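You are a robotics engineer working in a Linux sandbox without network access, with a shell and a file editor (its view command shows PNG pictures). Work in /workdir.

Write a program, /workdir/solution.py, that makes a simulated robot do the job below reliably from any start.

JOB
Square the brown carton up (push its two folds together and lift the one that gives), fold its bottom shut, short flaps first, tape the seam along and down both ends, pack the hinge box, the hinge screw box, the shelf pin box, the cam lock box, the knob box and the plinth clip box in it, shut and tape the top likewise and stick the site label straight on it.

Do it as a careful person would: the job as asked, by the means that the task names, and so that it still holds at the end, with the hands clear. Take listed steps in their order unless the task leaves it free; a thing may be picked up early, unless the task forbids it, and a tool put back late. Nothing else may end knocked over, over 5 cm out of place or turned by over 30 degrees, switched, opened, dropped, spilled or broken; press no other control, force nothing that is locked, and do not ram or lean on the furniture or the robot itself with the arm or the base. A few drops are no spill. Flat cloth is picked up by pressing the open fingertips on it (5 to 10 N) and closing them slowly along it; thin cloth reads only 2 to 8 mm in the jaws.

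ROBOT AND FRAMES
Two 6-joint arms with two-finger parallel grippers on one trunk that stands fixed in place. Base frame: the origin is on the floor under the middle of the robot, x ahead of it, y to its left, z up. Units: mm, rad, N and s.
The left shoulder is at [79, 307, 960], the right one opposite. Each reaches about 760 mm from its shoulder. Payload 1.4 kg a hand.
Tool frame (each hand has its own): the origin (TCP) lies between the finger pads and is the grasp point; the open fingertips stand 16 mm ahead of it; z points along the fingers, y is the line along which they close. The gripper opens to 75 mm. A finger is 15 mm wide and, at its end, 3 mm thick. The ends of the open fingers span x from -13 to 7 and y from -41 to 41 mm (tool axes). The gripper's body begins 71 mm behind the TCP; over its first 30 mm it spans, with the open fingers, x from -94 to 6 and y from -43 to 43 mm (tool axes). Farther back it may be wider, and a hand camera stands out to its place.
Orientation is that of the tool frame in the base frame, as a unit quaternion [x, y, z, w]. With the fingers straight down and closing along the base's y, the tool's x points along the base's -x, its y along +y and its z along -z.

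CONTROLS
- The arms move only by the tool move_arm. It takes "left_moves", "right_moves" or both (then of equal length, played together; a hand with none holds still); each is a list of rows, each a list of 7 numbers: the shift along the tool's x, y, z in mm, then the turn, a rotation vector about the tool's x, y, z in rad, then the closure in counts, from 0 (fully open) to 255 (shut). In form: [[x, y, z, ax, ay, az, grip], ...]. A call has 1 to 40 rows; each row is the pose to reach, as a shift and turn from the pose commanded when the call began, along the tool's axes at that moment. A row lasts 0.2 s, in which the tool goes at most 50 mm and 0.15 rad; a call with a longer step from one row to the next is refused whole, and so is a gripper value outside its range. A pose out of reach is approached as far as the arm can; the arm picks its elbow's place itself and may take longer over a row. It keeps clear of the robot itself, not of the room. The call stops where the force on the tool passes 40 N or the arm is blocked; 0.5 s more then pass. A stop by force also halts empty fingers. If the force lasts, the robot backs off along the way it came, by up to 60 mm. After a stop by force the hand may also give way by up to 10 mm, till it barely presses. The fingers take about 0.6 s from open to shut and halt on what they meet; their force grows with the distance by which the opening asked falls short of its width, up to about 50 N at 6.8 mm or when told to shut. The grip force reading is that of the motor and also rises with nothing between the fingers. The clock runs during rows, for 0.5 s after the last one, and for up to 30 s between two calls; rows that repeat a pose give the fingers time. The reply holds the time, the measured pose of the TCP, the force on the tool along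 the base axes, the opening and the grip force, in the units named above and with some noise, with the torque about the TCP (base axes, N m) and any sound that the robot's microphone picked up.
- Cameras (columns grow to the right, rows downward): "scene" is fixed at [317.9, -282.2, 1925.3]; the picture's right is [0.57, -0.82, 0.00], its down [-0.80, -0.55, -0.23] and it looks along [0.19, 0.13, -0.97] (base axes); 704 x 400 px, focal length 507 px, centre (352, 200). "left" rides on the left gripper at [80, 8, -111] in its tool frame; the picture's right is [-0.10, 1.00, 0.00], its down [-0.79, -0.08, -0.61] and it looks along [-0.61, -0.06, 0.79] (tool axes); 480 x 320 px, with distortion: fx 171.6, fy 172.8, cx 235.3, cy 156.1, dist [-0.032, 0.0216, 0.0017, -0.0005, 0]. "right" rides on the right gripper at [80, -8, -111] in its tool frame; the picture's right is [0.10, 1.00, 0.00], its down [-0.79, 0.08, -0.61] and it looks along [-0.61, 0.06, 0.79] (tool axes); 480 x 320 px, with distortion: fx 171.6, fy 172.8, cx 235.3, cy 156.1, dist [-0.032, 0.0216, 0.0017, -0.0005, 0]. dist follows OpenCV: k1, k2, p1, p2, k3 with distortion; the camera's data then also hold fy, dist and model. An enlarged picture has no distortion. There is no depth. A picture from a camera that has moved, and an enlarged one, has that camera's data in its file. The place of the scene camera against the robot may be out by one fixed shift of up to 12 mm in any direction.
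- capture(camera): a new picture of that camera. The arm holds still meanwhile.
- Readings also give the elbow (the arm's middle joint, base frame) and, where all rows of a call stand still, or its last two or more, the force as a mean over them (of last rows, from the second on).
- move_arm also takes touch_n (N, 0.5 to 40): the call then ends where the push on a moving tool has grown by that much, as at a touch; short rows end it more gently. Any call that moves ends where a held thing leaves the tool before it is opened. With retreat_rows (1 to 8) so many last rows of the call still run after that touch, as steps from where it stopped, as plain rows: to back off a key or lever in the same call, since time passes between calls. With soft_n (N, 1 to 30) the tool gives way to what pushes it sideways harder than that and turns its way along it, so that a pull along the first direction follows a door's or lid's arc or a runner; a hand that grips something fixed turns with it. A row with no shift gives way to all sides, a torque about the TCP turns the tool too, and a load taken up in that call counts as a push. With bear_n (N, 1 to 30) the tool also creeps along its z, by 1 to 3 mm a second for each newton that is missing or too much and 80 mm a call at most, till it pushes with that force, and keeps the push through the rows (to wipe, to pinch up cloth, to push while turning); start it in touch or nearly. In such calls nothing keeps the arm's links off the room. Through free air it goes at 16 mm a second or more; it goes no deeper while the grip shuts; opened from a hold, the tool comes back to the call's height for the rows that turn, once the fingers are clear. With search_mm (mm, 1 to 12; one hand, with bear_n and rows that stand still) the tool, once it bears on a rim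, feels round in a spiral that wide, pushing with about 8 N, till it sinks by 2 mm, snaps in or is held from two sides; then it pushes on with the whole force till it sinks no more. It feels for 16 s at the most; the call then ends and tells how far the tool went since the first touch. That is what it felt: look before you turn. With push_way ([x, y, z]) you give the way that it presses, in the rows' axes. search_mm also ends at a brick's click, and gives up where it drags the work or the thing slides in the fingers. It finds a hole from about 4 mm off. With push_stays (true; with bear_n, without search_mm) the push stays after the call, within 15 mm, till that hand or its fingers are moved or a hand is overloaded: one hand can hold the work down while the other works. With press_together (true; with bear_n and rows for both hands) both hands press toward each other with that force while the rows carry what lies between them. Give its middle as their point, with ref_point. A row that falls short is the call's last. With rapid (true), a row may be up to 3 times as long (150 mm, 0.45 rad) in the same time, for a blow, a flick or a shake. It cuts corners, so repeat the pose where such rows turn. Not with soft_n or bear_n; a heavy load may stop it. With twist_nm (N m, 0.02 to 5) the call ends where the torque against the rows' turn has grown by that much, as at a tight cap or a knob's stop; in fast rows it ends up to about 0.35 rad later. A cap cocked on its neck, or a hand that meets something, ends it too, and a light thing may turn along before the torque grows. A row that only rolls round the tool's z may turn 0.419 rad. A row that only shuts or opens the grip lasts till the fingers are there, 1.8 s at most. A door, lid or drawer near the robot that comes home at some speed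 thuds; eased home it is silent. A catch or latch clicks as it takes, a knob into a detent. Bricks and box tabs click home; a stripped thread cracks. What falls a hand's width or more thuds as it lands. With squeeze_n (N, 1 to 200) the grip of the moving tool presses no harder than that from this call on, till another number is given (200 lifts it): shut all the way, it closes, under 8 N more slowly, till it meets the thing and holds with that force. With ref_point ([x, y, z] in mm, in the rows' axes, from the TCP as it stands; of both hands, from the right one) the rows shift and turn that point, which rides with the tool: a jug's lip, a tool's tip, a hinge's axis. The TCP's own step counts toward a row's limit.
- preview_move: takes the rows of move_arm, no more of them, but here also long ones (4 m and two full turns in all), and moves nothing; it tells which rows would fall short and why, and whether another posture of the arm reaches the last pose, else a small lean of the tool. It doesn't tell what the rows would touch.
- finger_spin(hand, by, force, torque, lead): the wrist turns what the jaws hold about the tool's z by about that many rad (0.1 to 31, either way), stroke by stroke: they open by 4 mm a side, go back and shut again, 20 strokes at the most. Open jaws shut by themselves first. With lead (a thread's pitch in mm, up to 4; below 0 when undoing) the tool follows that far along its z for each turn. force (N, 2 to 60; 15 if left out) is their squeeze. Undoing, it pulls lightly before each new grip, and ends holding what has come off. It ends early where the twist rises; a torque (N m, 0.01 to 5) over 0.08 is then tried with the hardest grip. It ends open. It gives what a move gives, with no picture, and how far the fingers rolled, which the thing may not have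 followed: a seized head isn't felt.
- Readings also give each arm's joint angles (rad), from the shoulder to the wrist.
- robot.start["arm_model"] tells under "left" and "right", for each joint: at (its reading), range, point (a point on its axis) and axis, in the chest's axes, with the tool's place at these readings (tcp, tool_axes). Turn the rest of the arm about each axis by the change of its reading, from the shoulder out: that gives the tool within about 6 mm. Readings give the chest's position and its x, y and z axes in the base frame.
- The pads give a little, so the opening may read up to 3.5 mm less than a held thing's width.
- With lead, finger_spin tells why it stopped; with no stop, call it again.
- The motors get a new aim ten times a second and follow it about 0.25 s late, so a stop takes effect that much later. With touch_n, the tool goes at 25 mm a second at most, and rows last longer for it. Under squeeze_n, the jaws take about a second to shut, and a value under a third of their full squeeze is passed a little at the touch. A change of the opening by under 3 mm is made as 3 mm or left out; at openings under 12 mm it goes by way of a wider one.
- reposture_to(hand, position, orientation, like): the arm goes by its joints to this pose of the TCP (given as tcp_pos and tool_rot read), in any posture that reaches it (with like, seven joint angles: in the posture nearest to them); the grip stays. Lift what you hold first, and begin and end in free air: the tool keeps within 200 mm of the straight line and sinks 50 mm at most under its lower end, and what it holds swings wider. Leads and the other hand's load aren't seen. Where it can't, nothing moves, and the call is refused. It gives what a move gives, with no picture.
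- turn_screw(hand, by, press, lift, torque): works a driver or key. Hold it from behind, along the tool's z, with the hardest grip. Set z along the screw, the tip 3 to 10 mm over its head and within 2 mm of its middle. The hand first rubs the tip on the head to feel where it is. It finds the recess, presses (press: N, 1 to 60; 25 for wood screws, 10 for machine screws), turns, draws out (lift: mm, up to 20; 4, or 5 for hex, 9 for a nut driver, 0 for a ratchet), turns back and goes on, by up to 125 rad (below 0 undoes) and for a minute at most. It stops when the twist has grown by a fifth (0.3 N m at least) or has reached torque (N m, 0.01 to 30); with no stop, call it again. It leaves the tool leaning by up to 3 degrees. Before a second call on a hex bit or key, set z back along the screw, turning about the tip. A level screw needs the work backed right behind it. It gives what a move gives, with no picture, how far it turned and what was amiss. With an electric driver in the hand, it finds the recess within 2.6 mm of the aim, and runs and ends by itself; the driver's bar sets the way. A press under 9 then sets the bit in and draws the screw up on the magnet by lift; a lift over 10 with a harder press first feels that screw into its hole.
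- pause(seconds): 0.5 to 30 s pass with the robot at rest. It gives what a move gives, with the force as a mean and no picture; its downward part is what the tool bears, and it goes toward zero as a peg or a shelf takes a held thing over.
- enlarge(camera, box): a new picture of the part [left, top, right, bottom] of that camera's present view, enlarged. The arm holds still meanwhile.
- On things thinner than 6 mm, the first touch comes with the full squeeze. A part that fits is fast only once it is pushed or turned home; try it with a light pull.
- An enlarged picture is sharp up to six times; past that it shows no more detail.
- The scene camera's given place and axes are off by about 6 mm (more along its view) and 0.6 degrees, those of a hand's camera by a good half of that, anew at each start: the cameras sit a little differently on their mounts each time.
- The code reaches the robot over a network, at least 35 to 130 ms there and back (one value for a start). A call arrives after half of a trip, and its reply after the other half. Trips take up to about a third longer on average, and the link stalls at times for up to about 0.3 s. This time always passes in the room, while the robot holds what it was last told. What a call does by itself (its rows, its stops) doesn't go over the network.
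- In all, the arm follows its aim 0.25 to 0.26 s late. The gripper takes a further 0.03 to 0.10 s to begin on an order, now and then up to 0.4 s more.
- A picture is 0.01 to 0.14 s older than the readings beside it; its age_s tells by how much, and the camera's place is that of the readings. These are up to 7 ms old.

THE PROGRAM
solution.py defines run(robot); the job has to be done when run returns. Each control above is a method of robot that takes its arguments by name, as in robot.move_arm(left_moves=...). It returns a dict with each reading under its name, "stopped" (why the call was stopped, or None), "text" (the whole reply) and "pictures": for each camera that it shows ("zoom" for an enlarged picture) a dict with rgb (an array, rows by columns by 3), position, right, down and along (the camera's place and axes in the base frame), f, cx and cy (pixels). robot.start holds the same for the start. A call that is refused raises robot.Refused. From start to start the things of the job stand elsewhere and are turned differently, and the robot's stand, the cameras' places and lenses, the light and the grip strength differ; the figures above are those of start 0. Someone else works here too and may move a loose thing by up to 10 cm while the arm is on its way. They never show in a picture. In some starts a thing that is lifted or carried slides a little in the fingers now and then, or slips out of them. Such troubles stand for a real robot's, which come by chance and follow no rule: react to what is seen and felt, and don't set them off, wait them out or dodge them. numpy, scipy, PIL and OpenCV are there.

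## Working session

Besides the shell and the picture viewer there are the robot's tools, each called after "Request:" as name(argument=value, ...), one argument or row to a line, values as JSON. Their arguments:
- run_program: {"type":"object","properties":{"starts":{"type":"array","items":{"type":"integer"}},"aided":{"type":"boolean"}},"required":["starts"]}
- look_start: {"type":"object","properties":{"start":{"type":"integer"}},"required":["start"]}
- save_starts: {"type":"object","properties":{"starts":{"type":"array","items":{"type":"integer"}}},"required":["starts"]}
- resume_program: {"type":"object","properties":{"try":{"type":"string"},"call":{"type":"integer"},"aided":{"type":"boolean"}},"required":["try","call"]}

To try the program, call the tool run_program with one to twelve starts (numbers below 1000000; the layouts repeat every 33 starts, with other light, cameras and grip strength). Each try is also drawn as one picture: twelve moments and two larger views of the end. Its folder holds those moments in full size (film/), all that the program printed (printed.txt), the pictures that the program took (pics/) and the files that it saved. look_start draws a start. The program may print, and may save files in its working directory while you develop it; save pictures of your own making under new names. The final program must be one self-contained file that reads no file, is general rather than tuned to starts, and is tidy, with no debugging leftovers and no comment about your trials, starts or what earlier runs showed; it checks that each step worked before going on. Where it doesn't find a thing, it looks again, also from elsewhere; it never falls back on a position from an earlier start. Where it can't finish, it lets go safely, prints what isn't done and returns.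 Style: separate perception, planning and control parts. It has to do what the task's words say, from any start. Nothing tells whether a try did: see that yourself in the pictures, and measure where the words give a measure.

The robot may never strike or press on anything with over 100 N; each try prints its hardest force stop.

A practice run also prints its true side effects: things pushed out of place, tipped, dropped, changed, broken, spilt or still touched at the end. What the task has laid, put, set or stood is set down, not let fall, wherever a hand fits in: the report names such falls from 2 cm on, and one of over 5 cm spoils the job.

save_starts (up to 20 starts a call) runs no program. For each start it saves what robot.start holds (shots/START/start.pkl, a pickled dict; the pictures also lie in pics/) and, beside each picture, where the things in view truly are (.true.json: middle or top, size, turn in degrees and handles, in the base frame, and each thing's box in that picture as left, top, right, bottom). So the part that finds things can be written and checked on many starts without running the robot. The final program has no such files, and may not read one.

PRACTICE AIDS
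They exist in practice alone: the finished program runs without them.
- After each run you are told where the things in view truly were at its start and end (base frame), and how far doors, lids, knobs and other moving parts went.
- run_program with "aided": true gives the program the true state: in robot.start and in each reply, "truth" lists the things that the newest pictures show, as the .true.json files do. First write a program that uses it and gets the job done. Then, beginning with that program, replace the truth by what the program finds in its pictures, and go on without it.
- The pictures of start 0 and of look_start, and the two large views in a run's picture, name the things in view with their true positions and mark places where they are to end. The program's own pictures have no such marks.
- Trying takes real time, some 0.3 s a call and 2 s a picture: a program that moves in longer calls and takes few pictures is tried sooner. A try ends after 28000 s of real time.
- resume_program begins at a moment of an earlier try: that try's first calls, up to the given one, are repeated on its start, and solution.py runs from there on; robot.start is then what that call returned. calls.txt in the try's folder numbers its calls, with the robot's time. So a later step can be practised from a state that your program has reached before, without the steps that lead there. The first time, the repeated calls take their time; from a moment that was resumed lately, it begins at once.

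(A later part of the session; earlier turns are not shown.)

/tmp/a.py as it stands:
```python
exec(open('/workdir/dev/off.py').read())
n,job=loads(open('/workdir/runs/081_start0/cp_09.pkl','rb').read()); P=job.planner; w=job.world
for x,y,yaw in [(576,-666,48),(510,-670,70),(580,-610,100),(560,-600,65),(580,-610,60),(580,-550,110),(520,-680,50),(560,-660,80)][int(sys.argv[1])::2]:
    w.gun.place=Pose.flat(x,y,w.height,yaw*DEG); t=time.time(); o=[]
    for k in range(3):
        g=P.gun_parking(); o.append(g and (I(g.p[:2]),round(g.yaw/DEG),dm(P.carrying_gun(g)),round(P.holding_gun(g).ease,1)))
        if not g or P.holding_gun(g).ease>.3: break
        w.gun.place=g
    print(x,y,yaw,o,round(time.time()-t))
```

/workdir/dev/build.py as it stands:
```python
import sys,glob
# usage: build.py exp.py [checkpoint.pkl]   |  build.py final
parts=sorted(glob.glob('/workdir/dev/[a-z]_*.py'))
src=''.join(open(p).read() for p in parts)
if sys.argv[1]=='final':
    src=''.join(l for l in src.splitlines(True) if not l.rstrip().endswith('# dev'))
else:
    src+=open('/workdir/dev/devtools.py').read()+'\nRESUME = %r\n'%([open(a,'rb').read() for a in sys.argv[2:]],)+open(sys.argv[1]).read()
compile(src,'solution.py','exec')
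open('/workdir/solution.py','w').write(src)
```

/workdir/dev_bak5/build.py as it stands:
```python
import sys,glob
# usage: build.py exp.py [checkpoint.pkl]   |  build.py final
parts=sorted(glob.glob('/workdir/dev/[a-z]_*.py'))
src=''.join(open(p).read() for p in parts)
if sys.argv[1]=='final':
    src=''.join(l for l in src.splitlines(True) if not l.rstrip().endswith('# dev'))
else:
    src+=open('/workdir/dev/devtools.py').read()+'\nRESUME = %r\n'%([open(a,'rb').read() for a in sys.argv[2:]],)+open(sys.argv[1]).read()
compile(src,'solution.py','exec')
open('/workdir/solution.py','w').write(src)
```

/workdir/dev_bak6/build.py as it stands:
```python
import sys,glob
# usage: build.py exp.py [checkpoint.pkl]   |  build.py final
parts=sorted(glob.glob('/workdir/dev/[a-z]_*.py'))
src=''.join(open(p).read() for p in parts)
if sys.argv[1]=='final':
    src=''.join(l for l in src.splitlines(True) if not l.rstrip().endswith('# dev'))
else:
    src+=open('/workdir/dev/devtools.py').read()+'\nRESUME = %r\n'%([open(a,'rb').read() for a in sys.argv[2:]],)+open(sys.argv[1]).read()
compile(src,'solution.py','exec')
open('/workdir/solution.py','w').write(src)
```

```bash
cd /workdir/dev; cat c_space.py; sed -n '/^class Packer/,/^class Labeller/p' p_skills.py
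```

```text
# ======================================================================================
# Planning: room for the arms, and ways through it
# ======================================================================================

class Block:
    """An obstacle in the shape of a box."""

    def __init__(self, frame, low, high):
        self.pose, self.half = frame.stepped(np.add(low, high) / 2), np.subtract(high, low) / 2


FINGER_BALLS = np.array([(4, 13, 3), (-4, 13, 3), (3, -3, 4), (-22, -3, 4), (0, -22, 7), (-38, -22, 7),
                         (-4, -46, 12), (-35, -48, 14), (-60, -48, 13), (-84, -52, 11)], float)
HAND_BALLS = np.array([(-44, 0, -90, 32), (-44, 0, -125, 32), (-12, 24, -74, 19), (-12, -24, -74, 19),
                       (-77, 24, -74, 19), (-77, -24, -74, 19), (-80, 0, -88, 16),
                       (10, 0, -112, 12), (45, 0, -112, 12), (80, 0, -112, 21)], float)


def hand_balls(gap):
    """Balls (x, y, z, radius) that cover a hand, in its tool frame; the fingertips come first."""
    x, z, radius = np.repeat(FINGER_BALLS, 2, axis=0).T
    y = (gap / 2 + radius) * np.tile([1, -1], len(FINGER_BALLS))
    return np.vstack([np.column_stack([x, y, z, radius]), HAND_BALLS])


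def placed(pose, balls):
    return np.column_stack([pose @ balls[:, :3], balls[:, 3]])


LINK_BALLS = ((1, np.array([(0, 0, 180, 44), (0, 0, 264, 50)])),
              (2, np.array([(40, 20, 58, 42), (40, -20, 58, 42), (95, 0, 52, 52), (145, 0, 55, 46), (195, 0, 58, 42),
                            (245, 0, 60, 45)])),
              (3, np.array([(74, 0, 0, 40), (74, 0, 65, 42)])))


def arm_balls(arm, q, hand):
    """Balls that cover an arm and what its hand is made of or holds, in the base frame."""
    frames, tool = arm.chain(q)
    return np.vstack([placed(tool, hand)] + [placed(frames[joint], balls) for joint, balls in LINK_BALLS])


def arm_parts(arm, q, tool, gap):
    """Groups of balls whose hulls hide what lies behind an arm; the fingers and the palm come first."""
    frames, hand = arm.chain(q)[0], placed(tool, hand_balls(gap))
    upper, fore, wrist = (placed(frames[joint], balls) for joint, balls in LINK_BALLS)
    return [hand[0:20:2], hand[1:20:2], hand[12:27], hand[27:], np.vstack([hand[20:22], wrist[:1]]),
            np.vstack([wrist, fore[-1:]]), np.vstack([fore, upper[-1:]]), np.vstack([upper, (*arm.base, 55)])]


def balls_at(points, radius):
    return np.column_stack([points, np.full(len(points), radius)])


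class Obstacles:
    """Blocks and balls to keep clear of."""

    def __init__(self, blocks, balls=None):
        self.axes = np.array([block.pose.R for block in blocks])
        self.shifts = np.array([[block.pose.p @ block.pose.R] for block in blocks])
        self.halves, self.balls = np.array([[block.half] for block in blocks]), balls

    def gaps(self, balls):
        """The distance of each ball from the nearest obstacle."""
        beyond = np.abs(balls[:, :3] @ self.axes - self.shifts) - self.halves
        gaps = (np.linalg.norm(np.maximum(beyond, 0), axis=-1) + np.minimum(beyond.max(-1), 0)).min(0)
        if self.balls is not None:
            gaps = np.minimum(gaps, (spatial.distance.cdist(balls[:, :3], self.balls[:, :3]) - self.balls[:, 3]).min(1))
        return gaps - balls[:, 3]


def plan_way(arm, start, goal, hand, obstacles, margin):
    """Tool poses along a free way by the joints; near its ends it may be as tight as they are."""
    ends = [arm.joints(start), arm.joints(goal)]
    if ends[0] is None or ends[1] is None:
        return None
    end_balls = [arm_balls(arm, q, hand) for q in ends]
    end_gaps = [obstacles.gaps(balls) for balls in end_balls]

    def steps(a, b):
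        return np.linspace(a, b, 2 + int(np.abs((b - a) * vec(1, 1, 0.9, 0.6, 0.5, 0.4)).max() / 0.04))[1:]

    def free(q):
        balls = arm_balls(arm, q, hand)
        near_ends = [gaps.min() - 2 + 0.1 * np.abs(balls - near).max() for gaps, near in zip(end_gaps, end_balls)]
        return obstacles.gaps(balls).min() >= min(margin, *near_ends)

    def open_between(a, b):
        line = steps(a, b)
        return all(free(line[k]) for k in sorted(range(len(line)), key=lambda k: k % 4))

    def candidates():
        """Poses to go by: first those that turn a long load about its far end, then higher ones, then any."""
        far_end = max(hand[:, :3], key=lambda centre: math.hypot(*centre[:2]))
        if math.hypot(*far_end[:2]) > 150:
            for pivot, share in itertools.product((0.7 * far_end, far_end), (0.5, 0.3, 0.7)):
                yield start.stepped(pivot).toward(goal.stepped(pivot), share).stepped(-pivot)
        for rise in (60, 130, 220):
            for pose in (start, goal):
                yield pose.moved(EZ * rise)
                yield pose.stepped((0, 0, -0.6 * rise)).moved(EZ * 0.5 * rise)
        chance = np.random.default_rng(0)
        for _ in range(500):
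            pose = start.toward(goal, np.clip(chance.uniform(-0.3, 1.3), 0, 1))
            spread = chance.uniform(0.2, 1)
            shift = (chance.normal(0, 110, 3) + EZ * chance.uniform(0, 300)) * spread
            yield Pose(pose.p + shift, spun(chance.normal(0, 0.5 * spread, 3)) @ pose.R)

    def search():
        if open_between(*ends):
            return ends
        trees = [[[ends[0]]], [[ends[1]]]]
        for pose in candidates():
            if arm.room(pose) < 0.03 or not free(arm.joints(pose)):
                continue
            q, joined = arm.joints(pose), []
            for tree in trees:
                nearest = sorted(tree[1:], key=lambda branch: np.abs(branch[-1] - q).max())[:3]
                branch = next((b for b in tree[:1] + nearest if open_between(b[-1], q)), None)
                if branch is not None:
                    tree.append(branch + [q])
                    joined.append(branch)
            if len(joined) == 2:
                return joined[0] + [q] + joined[1][::-1]
        return None

    corners = search()
    if corners is None:
        return None
    return [arm.chain(q)[1] for a, b in zip(corners, corners[1:]) for q in steps(a, b)]


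def wanted_gaps(balls):
    return np.clip(0.6 * balls[:, 3], 6, 25)


def ease(arm, steps, obstacles, load=Load()):
    """How comfortable these steps are: 1 with good room at the joints and round the arm, 0 with none."""
    score = 1.0
    for step in steps:
        score = min(score, arm.room(step.pose) / (12 * DEG))
        if score < 0:
            return score - 1
    for step in steps:
        balls = arm_balls(arm, arm.joints(step.pose), np.vstack([hand_balls(step.opening), load.balls]))
        room = (obstacles.gaps(balls) / wanted_gaps(balls)).min()
        score = min(score, room, arm.room(arm.aim(step, load)) / (6 * DEG))
        if score < -1:
            return -1.0
    return score


def choose(options, ease_of, cost):
    """The option that is easiest, less its cost; and its ease."""
    best, best_value, best_ease = None, -math.inf, -math.inf
    for option in sorted(options, key=cost):
        if 1 - cost(option) <= best_value:
            break
        found = ease_of(option)
        if found - cost(option) > best_value:
            best, best_value, best_ease = option, found - cost(option), found
    return best, best_ease
class Packer(Skill):
    """Puts the boxes into the carton."""

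    box = None

    def pack(self):
        for _ in range(4 * len(self.world.boxes)):
            if not self.world.loose_boxes():
                return
            self.job.persist(self.pack_next, self.look_again, 5)
        raise Trouble("a box cannot be brought within the right hand's reach")

    def look_again(self):
        """The box that was being handled may have fallen into the carton, onto its end or against another."""
        box = self.box
        if box.loose and self.carton.surrounds(box.place.p):
            box.loose = False
            self.carton.contents += (box,)
        elif box.loose:
            self.job.persist(functools.partial(self.eyes.find, box), self.topple)
        self.eyes.boxes_moved()

    def topple(self):
        self.eyes.glimpse(self.box)
        sweep = self.planner.sweeping(self.box)
        log('plan', dm(sweep), sweep.side, sweep.course, I(self.box.place.p))  # dev
        if sweep.ease > 0:
            self.line_up([sweep], self.box.place.p)
            self.rig.move(60, **{sweep.side: sweep.outline()[1:]})
            self.box.place = self.box.place.moved(50 * vec(cos(sweep.course), sin(sweep.course), 0))

    def pack_next(self):
        """Stow the next box, or bring it to a place from which it can be stowed."""
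        if not self.world.loose_boxes():
            return
        grasp, *laying = self.planner.next_box()
        self.box = grasp.box
        if laying:
            hand, idle = self.rig.hands[grasp.side], self.rig.hands[other(grasp.side)]
            self.eyes.give_way(idle, laying[0].frame.p, np.vstack([each.balls(hand.arm) for each in (grasp, *laying)]))
            self.pick(grasp.box, grasp, grasp.rise)
            self.bring(grasp.box, *laying)
        else:
            self.stow(self.pick(grasp.box, grasp, grasp.rise))

    def stow(self, grasp):
        box, opening = grasp.box, grasp.box.width + 6
        stow, = self.job.persist(lambda: self.approach(self.carton, self.planner.stowing(grasp)))
        self.rig.move(120, right=stow.at(45, SHUT))
        self.rig.move(50, settle=1, right=stow.at(-3, SHUT))
        st('down', ['right']); log('   off', stow.frame.R.T @ (self.right.at.p - stow.at(0, SHUT).pose.p))  # dev
        if not self.right.holds(box) or self.right.at.gap(stow.at(0, SHUT).pose)[0] > 16:
            self.rig.move(120, right=[stow.at(45, SHUT), stow.above(SHUT)])
            raise Trouble(f"the {box.name} did not get down to its place in the carton")
        self.right.set_free()
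        box.place = stow.frame @ stow.slot
        self.carton.contents += (box,)
        self.rig.move(120, right=[stow.at(0, SHUT), *[opening] * 3, stow.at(45, opening), stow.above(opening)])
        view = self.eyes.view("right"); cv2.imwrite(f'peek_{self.rig.robot.n:04d}.jpg', overlay(view, self.carton.contents)); t = self.rig.robot.truth.get(box.name)  # dev
        log('   missing', box.missing_from(view), 'slot', I(box.place.p), round(box.place.yaw / DEG), t and (t['centre'], t['yaw'], t.get('tilt')))  # dev


class Labeller(Skill):
```

```bash
cd /workdir/dev; ls exp; cat exp/a.py; cat devtools.py | head -120
```

```text
a.py
b.py
k2.py
l1.py
l2.py



# ---------------- development aids (not part of the final program) ----------------
import traceback, pickle, json, time, sys, io, zlib
np.set_printoptions(precision=1, suppress=True, linewidth=170)
_LOG = ['']; DRY = False; STRICT = False; _G = globals()
def log(*a):
    _LOG.append(' '.join(f'{x:.2f}' if isinstance(x, float) else str(x) for x in a))
    with open('log.txt', 'w') as f: f.write('\n'.join(_LOG) + '\n')
def I(v): return ','.join(str(int(round(x))) for x in v)

class Spy:
    def __init__(self, robot, n0=0):
        self._r = robot; self.n = n0; self.Refused = robot.Refused; self.start = robot.start
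        self.truth = {t['name']: t for t in robot.start.get('truth', [])}; self.fresh = list(self.truth); self.clock = 0
    def __getattr__(self, name):
        f = getattr(self._r, name)
        def call(**k):
            r = f(**k); self.n += 1
            self.clock = r.get('clock', self.clock)
            if r.get('truth'):
                self.truth.update({t['name']: t for t in r['truth']}); self.fresh = [t['name'] for t in r['truth']]
            extra = [l for l in r['text'].split('\n') if not l.startswith(('clock', 'left_', 'right_', 'chest', 'taken', 'left joints', 'right joints', 'stops so far'))]
            if extra and name not in ('enlarge',): log('   !!', self.n, ' | '.join(extra).replace('; the commanded pose is now the measured one','').replace(', approached as far as the arm can',''))
            if r.get('stopped') and STRICT: raise RuntimeError(r['stopped'])
            return r
        return call

class _P(pickle.Pickler):
    def persistent_id(self, o):
        if isinstance(o, type) and _G.get(o.__name__) is o and o.__name__ != 'Rotation': return o.__name__
        if isinstance(o, Spy): return 'ROBOT'
def dumps(o):
    b = io.BytesIO(); _P(b).dump(o); return zlib.compress(b.getvalue(), 3)
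def loads(b, robot=None):
    class U(pickle.Unpickler):
        def persistent_load(self, k): return robot if k == 'ROBOT' else _G[k]
    return U(io.BytesIO(zlib.decompress(b))).load()

def checkpoint(job, name):
    job.rig.note(job.rig.robot.pause(seconds=0.5))
    for v in job.eyes.wide.values(): v.rgb = None
    with open(f'cp_{name}.pkl', 'wb') as f: f.write(dumps((job.rig.robot.n, job)))
    log('== checkpoint', name, 'call', job.rig.robot.n, f't{job.rig.robot.clock:.0f}')

def begin(robot):
    spy = Spy(robot)
    if not RESUME: job = Job(spy)
    else:
        spy.n, job = min((loads(b, spy) for b in RESUME), key=lambda c: sum(math.dist(h.read.p, robot.start[s + '_tcp_pos']) for s, h in c[1].rig.hands.items())); job.equip(); job.planner.rated = {}; vars(job.world.carton).setdefault('sealed', False); [vars(h).setdefault('thing', None) for h in job.rig.hands.values()]; job.world.boxes.sort(key=lambda b: [k[0] for k in Box.KINDS].index(b.name))
    _G['JOB'] = job
    return job

def st(tag, sides=SIDES):
    rig = JOB.rig
    log(f'[{rig.robot.n}] {tag}', *[f'| {s[0]} tip {I(h.at @ TIP)} lag {I(h.at.p - h.aim.p)} push {I(h.push())} g{h.gap:.1f}' for s, h in rig.hands.items() if s in sides])

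def zoom(centre, radius, camera='scene'):
    v = JOB.eyes.whole(camera); c = np.array(centre, float)
    return JOB.eyes.view(camera, [c + v.pose.R[:, 1] * radius, c - v.pose.R[:, 1] * radius])

def carton_truth():
    r = JOB.rig.robot; T = r.truth; out = []
    for n in sorted(r.fresh):
        t = T[n]
        if n == 'brown carton': out.append(f"carton {I(t['centre'])} yaw {t['yaw']} tilt {t['tilt']}")
        elif 'carton' in n and 'now' in t and (abs(t['now']) > 1.5): out.append(''.join(w[0] for w in n.split()[2:]) + f" {t['now']:.0f}")
    if out: log('    truth:', ', '.join(out))

def why(P, m, *touched, balls=None):
    arm = P.arms[m.side]; w = P.world; worst = (9, '')
    groups = {'table': w.blocks()[:1], 'stand': list(w.STAND), **{t.name[:6]: t.blocks() for t in w.things() if t.name not in [x.name for x in touched]}}
    for k, s in enumerate(m.outline()):
        r = arm.room(s.pose); q = arm.joints(s.pose)
        worst = min(worst, (r / 12 / DEG, f'step{k} joints {None if q is None else I(q / DEG)}'))
        if q is None: continue
        worst = min(worst, (arm.room(arm.aim(s, m.load())) / 6 / DEG, f'step{k} aim'))
        B = arm_balls(arm, q, np.vstack([hand_balls(s.opening), m.load().balls])); want = wanted_gaps(B)
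        for n, b in groups.items():
            g = Obstacles(b).gaps(B); i = np.argmin(g / want); worst = min(worst, (g[i] / want[i], f'step{k} ball{i} {n} {g[i]:.0f}mm'))
        if balls is not None:
            g = Obstacles(w.STAND[:1], balls).gaps(B); i = np.argmin(g / want); worst = min(worst, (g[i] / want[i] + 1e-6, f'step{k} ball{i} balls {g[i]:.0f}mm'))
    return worst[1]
def dm(m): return type(m).__name__ + '(' + ' '.join(f'{getattr(m, k, None)}' for k in m.choices) + f') {m.ease:.2f}'

PEEK = True; SAVE = True
def peek(centre=None, radius=230):
    if PEEK and not DRY and JOB.world.carton.place:
        c = JOB.world.carton; v = zoom(c.place.p + (0, 0, 100) if centre is None else centre, radius); carton_truth()
        cv2.imwrite(f'peek_{JOB.rig.robot.n:04d}.jpg', v.rgb[..., ::-1])
def overlay(v,things=(),scale=1.0,hid=True):
    im=v.rgb[...,::-1].copy()
    if hid: im[v.hidden>0.5]=(im[v.hidden>0.5]*0.7+np.array([70,0,70])).clip(0,255)
    for t in things:
        if t.place:
            for s in t.solids():
                p=v.project(t.place@s)
                if np.abs(p).max()<5000: cv2.polylines(im,[cv2.convexHull((p*8).round().astype(np.int32))],True,(0,255,0),1,cv2.LINE_AA,3)
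    return cv2.resize(im,None,fx=scale,fy=scale,interpolation=cv2.INTER_AREA)
def seen(t, was, views, last, fits):
    extra = f' spread {t.spread / DEG:.0f} flaps {I(t.flaps / DEG)}' if isinstance(t, Carton) else ''
    text = f'  saw {t.name} by {"".join(v.camera[0] for v in views)} {last} ' + (f'at {I(t.place.p[:2])}/{t.place.yaw / DEG:.0f} moved {I(t.place.p[:2] - was.p[:2])}/{(t.place.yaw - was.yaw) / DEG:.1f}{extra}' if fits else 'FAILED')
    if 'JOB' not in _G: return print(text)
    n = JOB.rig.robot.n; log(f'[{n}]' + text)
    if SAVE:
        cv2.imwrite(f'saw_{n:04d}.jpg', np.hstack([overlay(v, [t], 320 / v.size[1]) for v in views]))
        slim = [copy.copy(v) for v in views]
        for v in slim: vars(v).pop('tone', None)
        open(f'saw_{n:04d}.pkl', 'wb').write(dumps((t.supposed(place=was), slim)))
FIRST = None; LAST = 99
def dev_step(job, k, step):
    if k < (getattr(job, 'at_step', 0) if FIRST is None else FIRST) or k > LAST + 1: return False
    if k > getattr(job, 'at_step', 0): job.at_step = k; checkpoint(job, f'{k:02d}'); _LOG[-1] += ' -> ' + step.__name__
    return k <= LAST
```

```bash
cd /workdir/dev; sed -n '/^class Taper/,/^class Packer/p' p_skills.py; sed -n '/^class Gun/,/^class Label/p' e_things.py; sed -n '/^class Card/,$p' e_things.py | sed -n '1,25p;/^class World/,$p'
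```

```text
class Taper(Skill):
    """Handles the tape gun."""

    seen_in_hand = None

    def lay_gun(self, goal):
        carry = self.pick(self.gun, self.planner.carrying_gun(goal), 18).laying()
        self.rig.move(80, right=carry.at(18, SHUT))
        self.put(self.gun, carry)

    def park_gun(self):
        for _ in range(3):
            if place := self.planner.gun_parking():
                self.lay_gun(place)
            if not place or self.planner.holding_gun(self.gun.place).ease > 0.3:
                break
        self.gun.fallen = False

    def retrieve_gun(self):
        if self.gun.fallen:
            self.eyes.find(self.gun)
            self.park_gun()

    def return_gun(self):
        self.retrieve_gun()
        self.lay_gun(self.planner.gun_return())
        shift, angle = self.gun.place.gap(self.gun.home)
        if shift > 43 or angle > 26 * DEG:
            raise Trouble("the tape gun does not lie as it was found")

    def tape(self):
        hold = self.job.persist(self.take_gun, functools.partial(self.eyes.find, self.gun))
        stroke, steady = self.start_strip(hold)
        stroke = self.lead(stroke, Stroke.FIRST_CORNER, Stroke.FIRST_HALF[0])
        stroke, first_laid = self.roll(stroke, Stroke.FIRST_HALF, -EZ * Stroke.TOP_PUSH)
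        self.carton.taped |= self.rig.heard.count("rip") >= 3
        if not self.carton.taped:
            raise Trouble("the tape did not stick to the flaps")
        self.rig.move(120, settle=1, left=steady.entry())
        stroke, second_laid = self.roll(stroke, Stroke.SECOND_HALF, -EZ * Stroke.TOP_PUSH)
        stroke = self.lead(stroke, Stroke.LAST_CORNER, Stroke.SINKING[0])
        stroke, end_laid = self.roll(stroke, Stroke.SINKING, -EY * Stroke.WALL_PUSH)
        self.rig.move(60, right=[stroke.at(*row) for row in Stroke.CUTTING])
        self.carton.sealed = first_laid and second_laid and end_laid
        self.rig.move(100, right=[stroke.at(*row) for row in Stroke.LEAVING])
        self.rig.move(120, left=[steady.at(0), steady.at(60)])
        self.left.busy = False
        self.bring(self.gun, hold)
        if not self.carton.sealed:
            raise Trouble("the strip of tape has a gap")

    def take_gun(self):
        self.retrieve_gun()
        if self.planner.holding_gun(self.gun.place).ease < 0.3:
            self.park_gun()
        hold = self.seize(self.gun, self.planner.holding_gun(self.gun.place))
        self.seen_in_hand = self.eyes.gun_in_hand(hold.grasp().inv())
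        self.lift(self.gun, hold, hold.rise)
        self.line_up([self.planner.taping(hold.grasp())], self.carton.top().p)
        return hold

    def present_grasp(self, grasp):
        """The grasp, changed by as much as the gun has slid in the fingers since it was last seen."""
        before, self.seen_in_hand = self.seen_in_hand, self.eyes.gun_in_hand(self.seen_in_hand)
        return grasp @ before @ self.seen_in_hand.inv()

    def start_strip(self, hold):
        """Tape the right wall; returns the stroke and the way to steady the carton for its second half."""
        self.approach(self.carton, self.planner.taping(hold.grasp()))
        stroke = self.planner.taping(self.present_grasp(hold.grasp()))
        steady = self.planner.steadying(stroke, self.carton)
        log('plan', dm(stroke), dm(steady))  # dev
        if min(stroke.ease, steady.ease + 0.5) < 0:
            raise Trouble("the hands have no room to run the tape")
        self.rig.move(60, right=[stroke.outline()[0], stroke.at(*Stroke.RISING[0])])
        stroke, laid = self.roll(stroke, Stroke.RISING, EY * Stroke.WALL_PUSH)
        if not laid:
            raise Trouble("the tape did not stick")
        return stroke, steady

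    def lead(self, stroke, rows, landing):
        """Take the roller round a corner; returns the stroke suited to where the gun and the carton then are."""
        self.rig.move(60, settle=1, right=[self.right.at, *(stroke.at(*row) for row in rows)])
        stroke = stroke.varied(grasp=self.present_grasp(stroke.grasp))
        _, yielded, higher = self.carton.top().inv() @ stroke.frame.p
        if abs(yielded) > 8:
            self.look_at_carton()
            stroke = stroke.varied(frame=self.carton.top().moved(EZ * higher))
        self.rig.move(60, right=[stroke.at(*rows[-1]), stroke.at(*landing)])
        return stroke

    def roll(self, stroke, rows, force):
        """Roll along a face, trimming the aim of the soft arm.

        Returns the stroke shifted to where the face was felt, and whether tape was heard to run out unbroken.
        """
        way, trim = force / np.linalg.norm(force), np.zeros(3)
        self.rig.heard.clear()
        for row in rows:
            self.rig.move(60, right=stroke.at(*row, force, trim))
            error = stroke.roller(self.right.at) - (0, *row[:2])
            log('   roller', row, 'arms', round(Obstacles(World.STAND[:1], self.left.balls()).gaps(self.right.balls()[:-14]).min()), round(Obstacles(World.STAND[:1], self.left.balls()).gaps(self.right.balls()[-14:]).min()), I(error), 'trim', I(trim), 'push', stroke.frame.R.T @ self.right.push(stroke.grasp.inv() @ Gun.ROLLER))  # dev
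            if np.abs(error).max() > 24:
                raise Trouble("the gun's roller has lost its way")
            stroke = stroke.varied(frame=stroke.frame.stepped(way * np.clip(error @ way, -8, 4)))
            trim = trim - 0.5 * (error - way * (error @ way))
        return stroke, "rip" in self.rig.heard and "snap" not in self.rig.heard


class Packer(Skill):
class Gun(Thing):
    """The tape gun, lying on its plate; x runs from its handle to its head."""

    MIDDLE_HEIGHT, HANDLE_Y = 30.0, -20.0
    ROLL, ROLL_RADIUS, ROLLER = vec(31.5, 5, 30), 53.0, vec(136, -55.5, 30)
    WEIGHT, BALANCE = 4.6, vec(10, 0, 30)
    width = 22.0
    colours = ("scarlet", "amber")
    spacing, grid = 6.0, 4.0
    strays, turns = 330, np.arange(-180, 180, 9) * DEG

    def __init__(self):
        roll = np.vstack([ring(self.ROLL_RADIUS, 24) + self.ROLL + EZ * z for z in (-24, 24.5)])
        super().__init__("tape gun", [roll, cuboid((-156, -31, 18), (-31, -9, 45))])

    @classmethod
    def load(cls, place):
        """The gun as the load of a hand in whose tool frame it has this place."""
        balls = [balls_at(ring(26, 6) + cls.ROLL, 33), balls_at([cls.ROLLER + EZ * z for z in (-16, 0, 16)], 14),
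                 [(100, -35, 22, 20)], balls_at([(x, cls.HANDLE_Y, 30) for x in range(-50, -150, -30)], 18)]
        return Load(placed(place, np.vstack(balls)), cls.WEIGHT, place @ cls.BALANCE)

    @classmethod
    def in_hand(cls, view, place):
        """The gun's place in the tool frame, going by its red hub in a view that is given in that frame.

        From the place given it may have turned about the pads and slid along itself.
        """
        hub, red = ring(35.5, 24) + cls.ROLL + EZ * 26, view.rgb[..., 0] + np.float32(1)

        def slid(values):
            return Pose(np.zeros(3), turn(EY, values[2])) @ place.stepped((*values[:2], 0))

        fit = fit_shape([(view, view.likeness("scarlet") * red / ndimage.maximum_filter(red, 15))],
                        lambda values: [slid(values) @ hub], np.zeros(3), (10, 4, 0.2), (25, 16, 10, 6, 3), 3.0)
        log('   held', fit.values[:2], fit.values[2] / DEG, fit.agreement, 'roller', place.inv() @ slid(fit.values) @ cls.ROLLER - cls.ROLLER)  # dev
        return slid(fit.values) if fit.agreement > 0.5 else place

    def blocks(self):
        return [Block(self.place, (-158, -32, 0), (-20, 0, 46)), Block(self.place, (-20, -45, 0), (82, 57, 58)),
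                Block(self.place, (80, -70, 0), (150, -20, 58))]


class Label(Thing):
class Card(Thing):
    """The leaning instruction card, known by its brown drawings; x points to its back."""

    LEAN = Pose((0, 0, 0), turn(EY, 27 * DEG))
    DRAWINGS = ((148, 226), (49, 234), (-52, 237), (-151, 239),
                (148, 142), (49, 145), (-52, 135), (100, 53), (-102, 49))
    grid = 4.0

    def __init__(self):
        disc = Pose.aimed((0, 0, 0), EX, EY) @ ring(28)
        super().__init__("instruction card", [self.LEAN @ (disc + (0, y, z)) for y, z in self.DRAWINGS])

    def evidence(self, view):
        red, blue, _ = view.tone
        return (ramp(red, 0.02, 0.06) * ramp(blue, -0.03, -0.09)).astype(np.float32)

    def blocks(self):
        return [Block(self.place @ self.LEAN, (-5, -215, 0), (60, 215, 302))]


def table_colour(views, height):
    """The colour of the table: the commonest light grey where the work lies."""
    colours = []
    for view in views:
        pixels = view.project(plane_grid(Pose((500, -170, height)), (130, 420), 6))
class World:
    """What is known of the table and the things on it."""

    STAND = (Block(Pose(), (-70, -410, 800), (170, 410, 892)), Block(Pose(), (-70, -35, 800), (0, 35, 1800)),
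             Block(Pose(), (5, 245, 870), (115, 355, 990)), Block(Pose(), (5, -355, 870), (115, -245, 990)))

    def __init__(self):
        self.height, self.edge, self.leftmost = TABLE_HEIGHT, 170.0, 0.0
        self.carton, self.gun, self.label, self.card = Carton(), Gun(), Label(), Card()
        self.boxes = [(DarkBox if "black" in kind else Box)(*kind) for kind in Box.KINDS]
        self.surveyed = False

    def things(self):
        things = (self.carton, self.gun, self.label, self.card, *self.boxes)
        return [thing for thing in things if thing.place and thing.loose]

    def loose_boxes(self):
        return [box for box in self.boxes if box.loose]

    def blocks(self, *without):
        """Everything that the arms have to keep clear of; before the survey, all that might be there."""
        table, names = Pose((0, 0, self.height)), [thing.name for thing in without]
        blocks = [Block(table, (170, -1100, -60), (1100, 700, 0 if self.surveyed else 95)), *self.STAND]
        if self.label.place:
            blocks += [Block(self.label.home, *Label.FEEDER)]
        if not self.card.place:
            blocks += [Block(table, (580, -600, 0), (1000, 150, 280))]
        return blocks + [block for thing in self.things() if thing.name not in names for block in thing.blocks()]
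```

```bash
cd /workdir/dev; printf '\nLAST = 0\n' > exp/s.py; python3 build.py exp/s.py; ls ../runs/*/cp_01.pkl | sed 's/.*runs.//; s/.cp_01.pkl//' | tr '\n' ' '; grep -n "__name__" devtools.py | tail -2
```

```text
069_start0 069_start1 069_start2 069_start3 069_start4 069_start5 069_start6 069_start7 073_start0 073_start1 073_start2 073_start3 073_start5 073_start6 073_start7 073_start8 079_start0 079_start1 079_start10 079_start11 079_start5 079_start6 079_start7 079_start9 081_start0 081_start1 081_start10 081_start12 081_start13 081_start14 081_start6 081_start7 085_start12 085_start13 085_start15 085_start16 085_start17 085_start18 085_start19 085_start35 086_start17 086_start18 086_start33 086_start36 086_start37 086_start38 086_start41 086_start42 090_start21 090_start22 091_start34 091_start35 091_start39 091_start40 091_start43 091_start45 091_start46 091_start47 091_start49 091_start54 098_start39 098_start44 098_start47 098_start48 098_start50 098_start51 098_start52 098_start53 84:def dm(m): return type(m).__name__ + '(' + ' '.join(f'{getattr(m, k, None)}' for k in m.choices) + f') {m.ease:.2f}'
113:    if k > getattr(job, 'at_step', 0): job.at_step = k; checkpoint(job, f'{k:02d}'); _LOG[-1] += ' -> ' + step.__name__
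```

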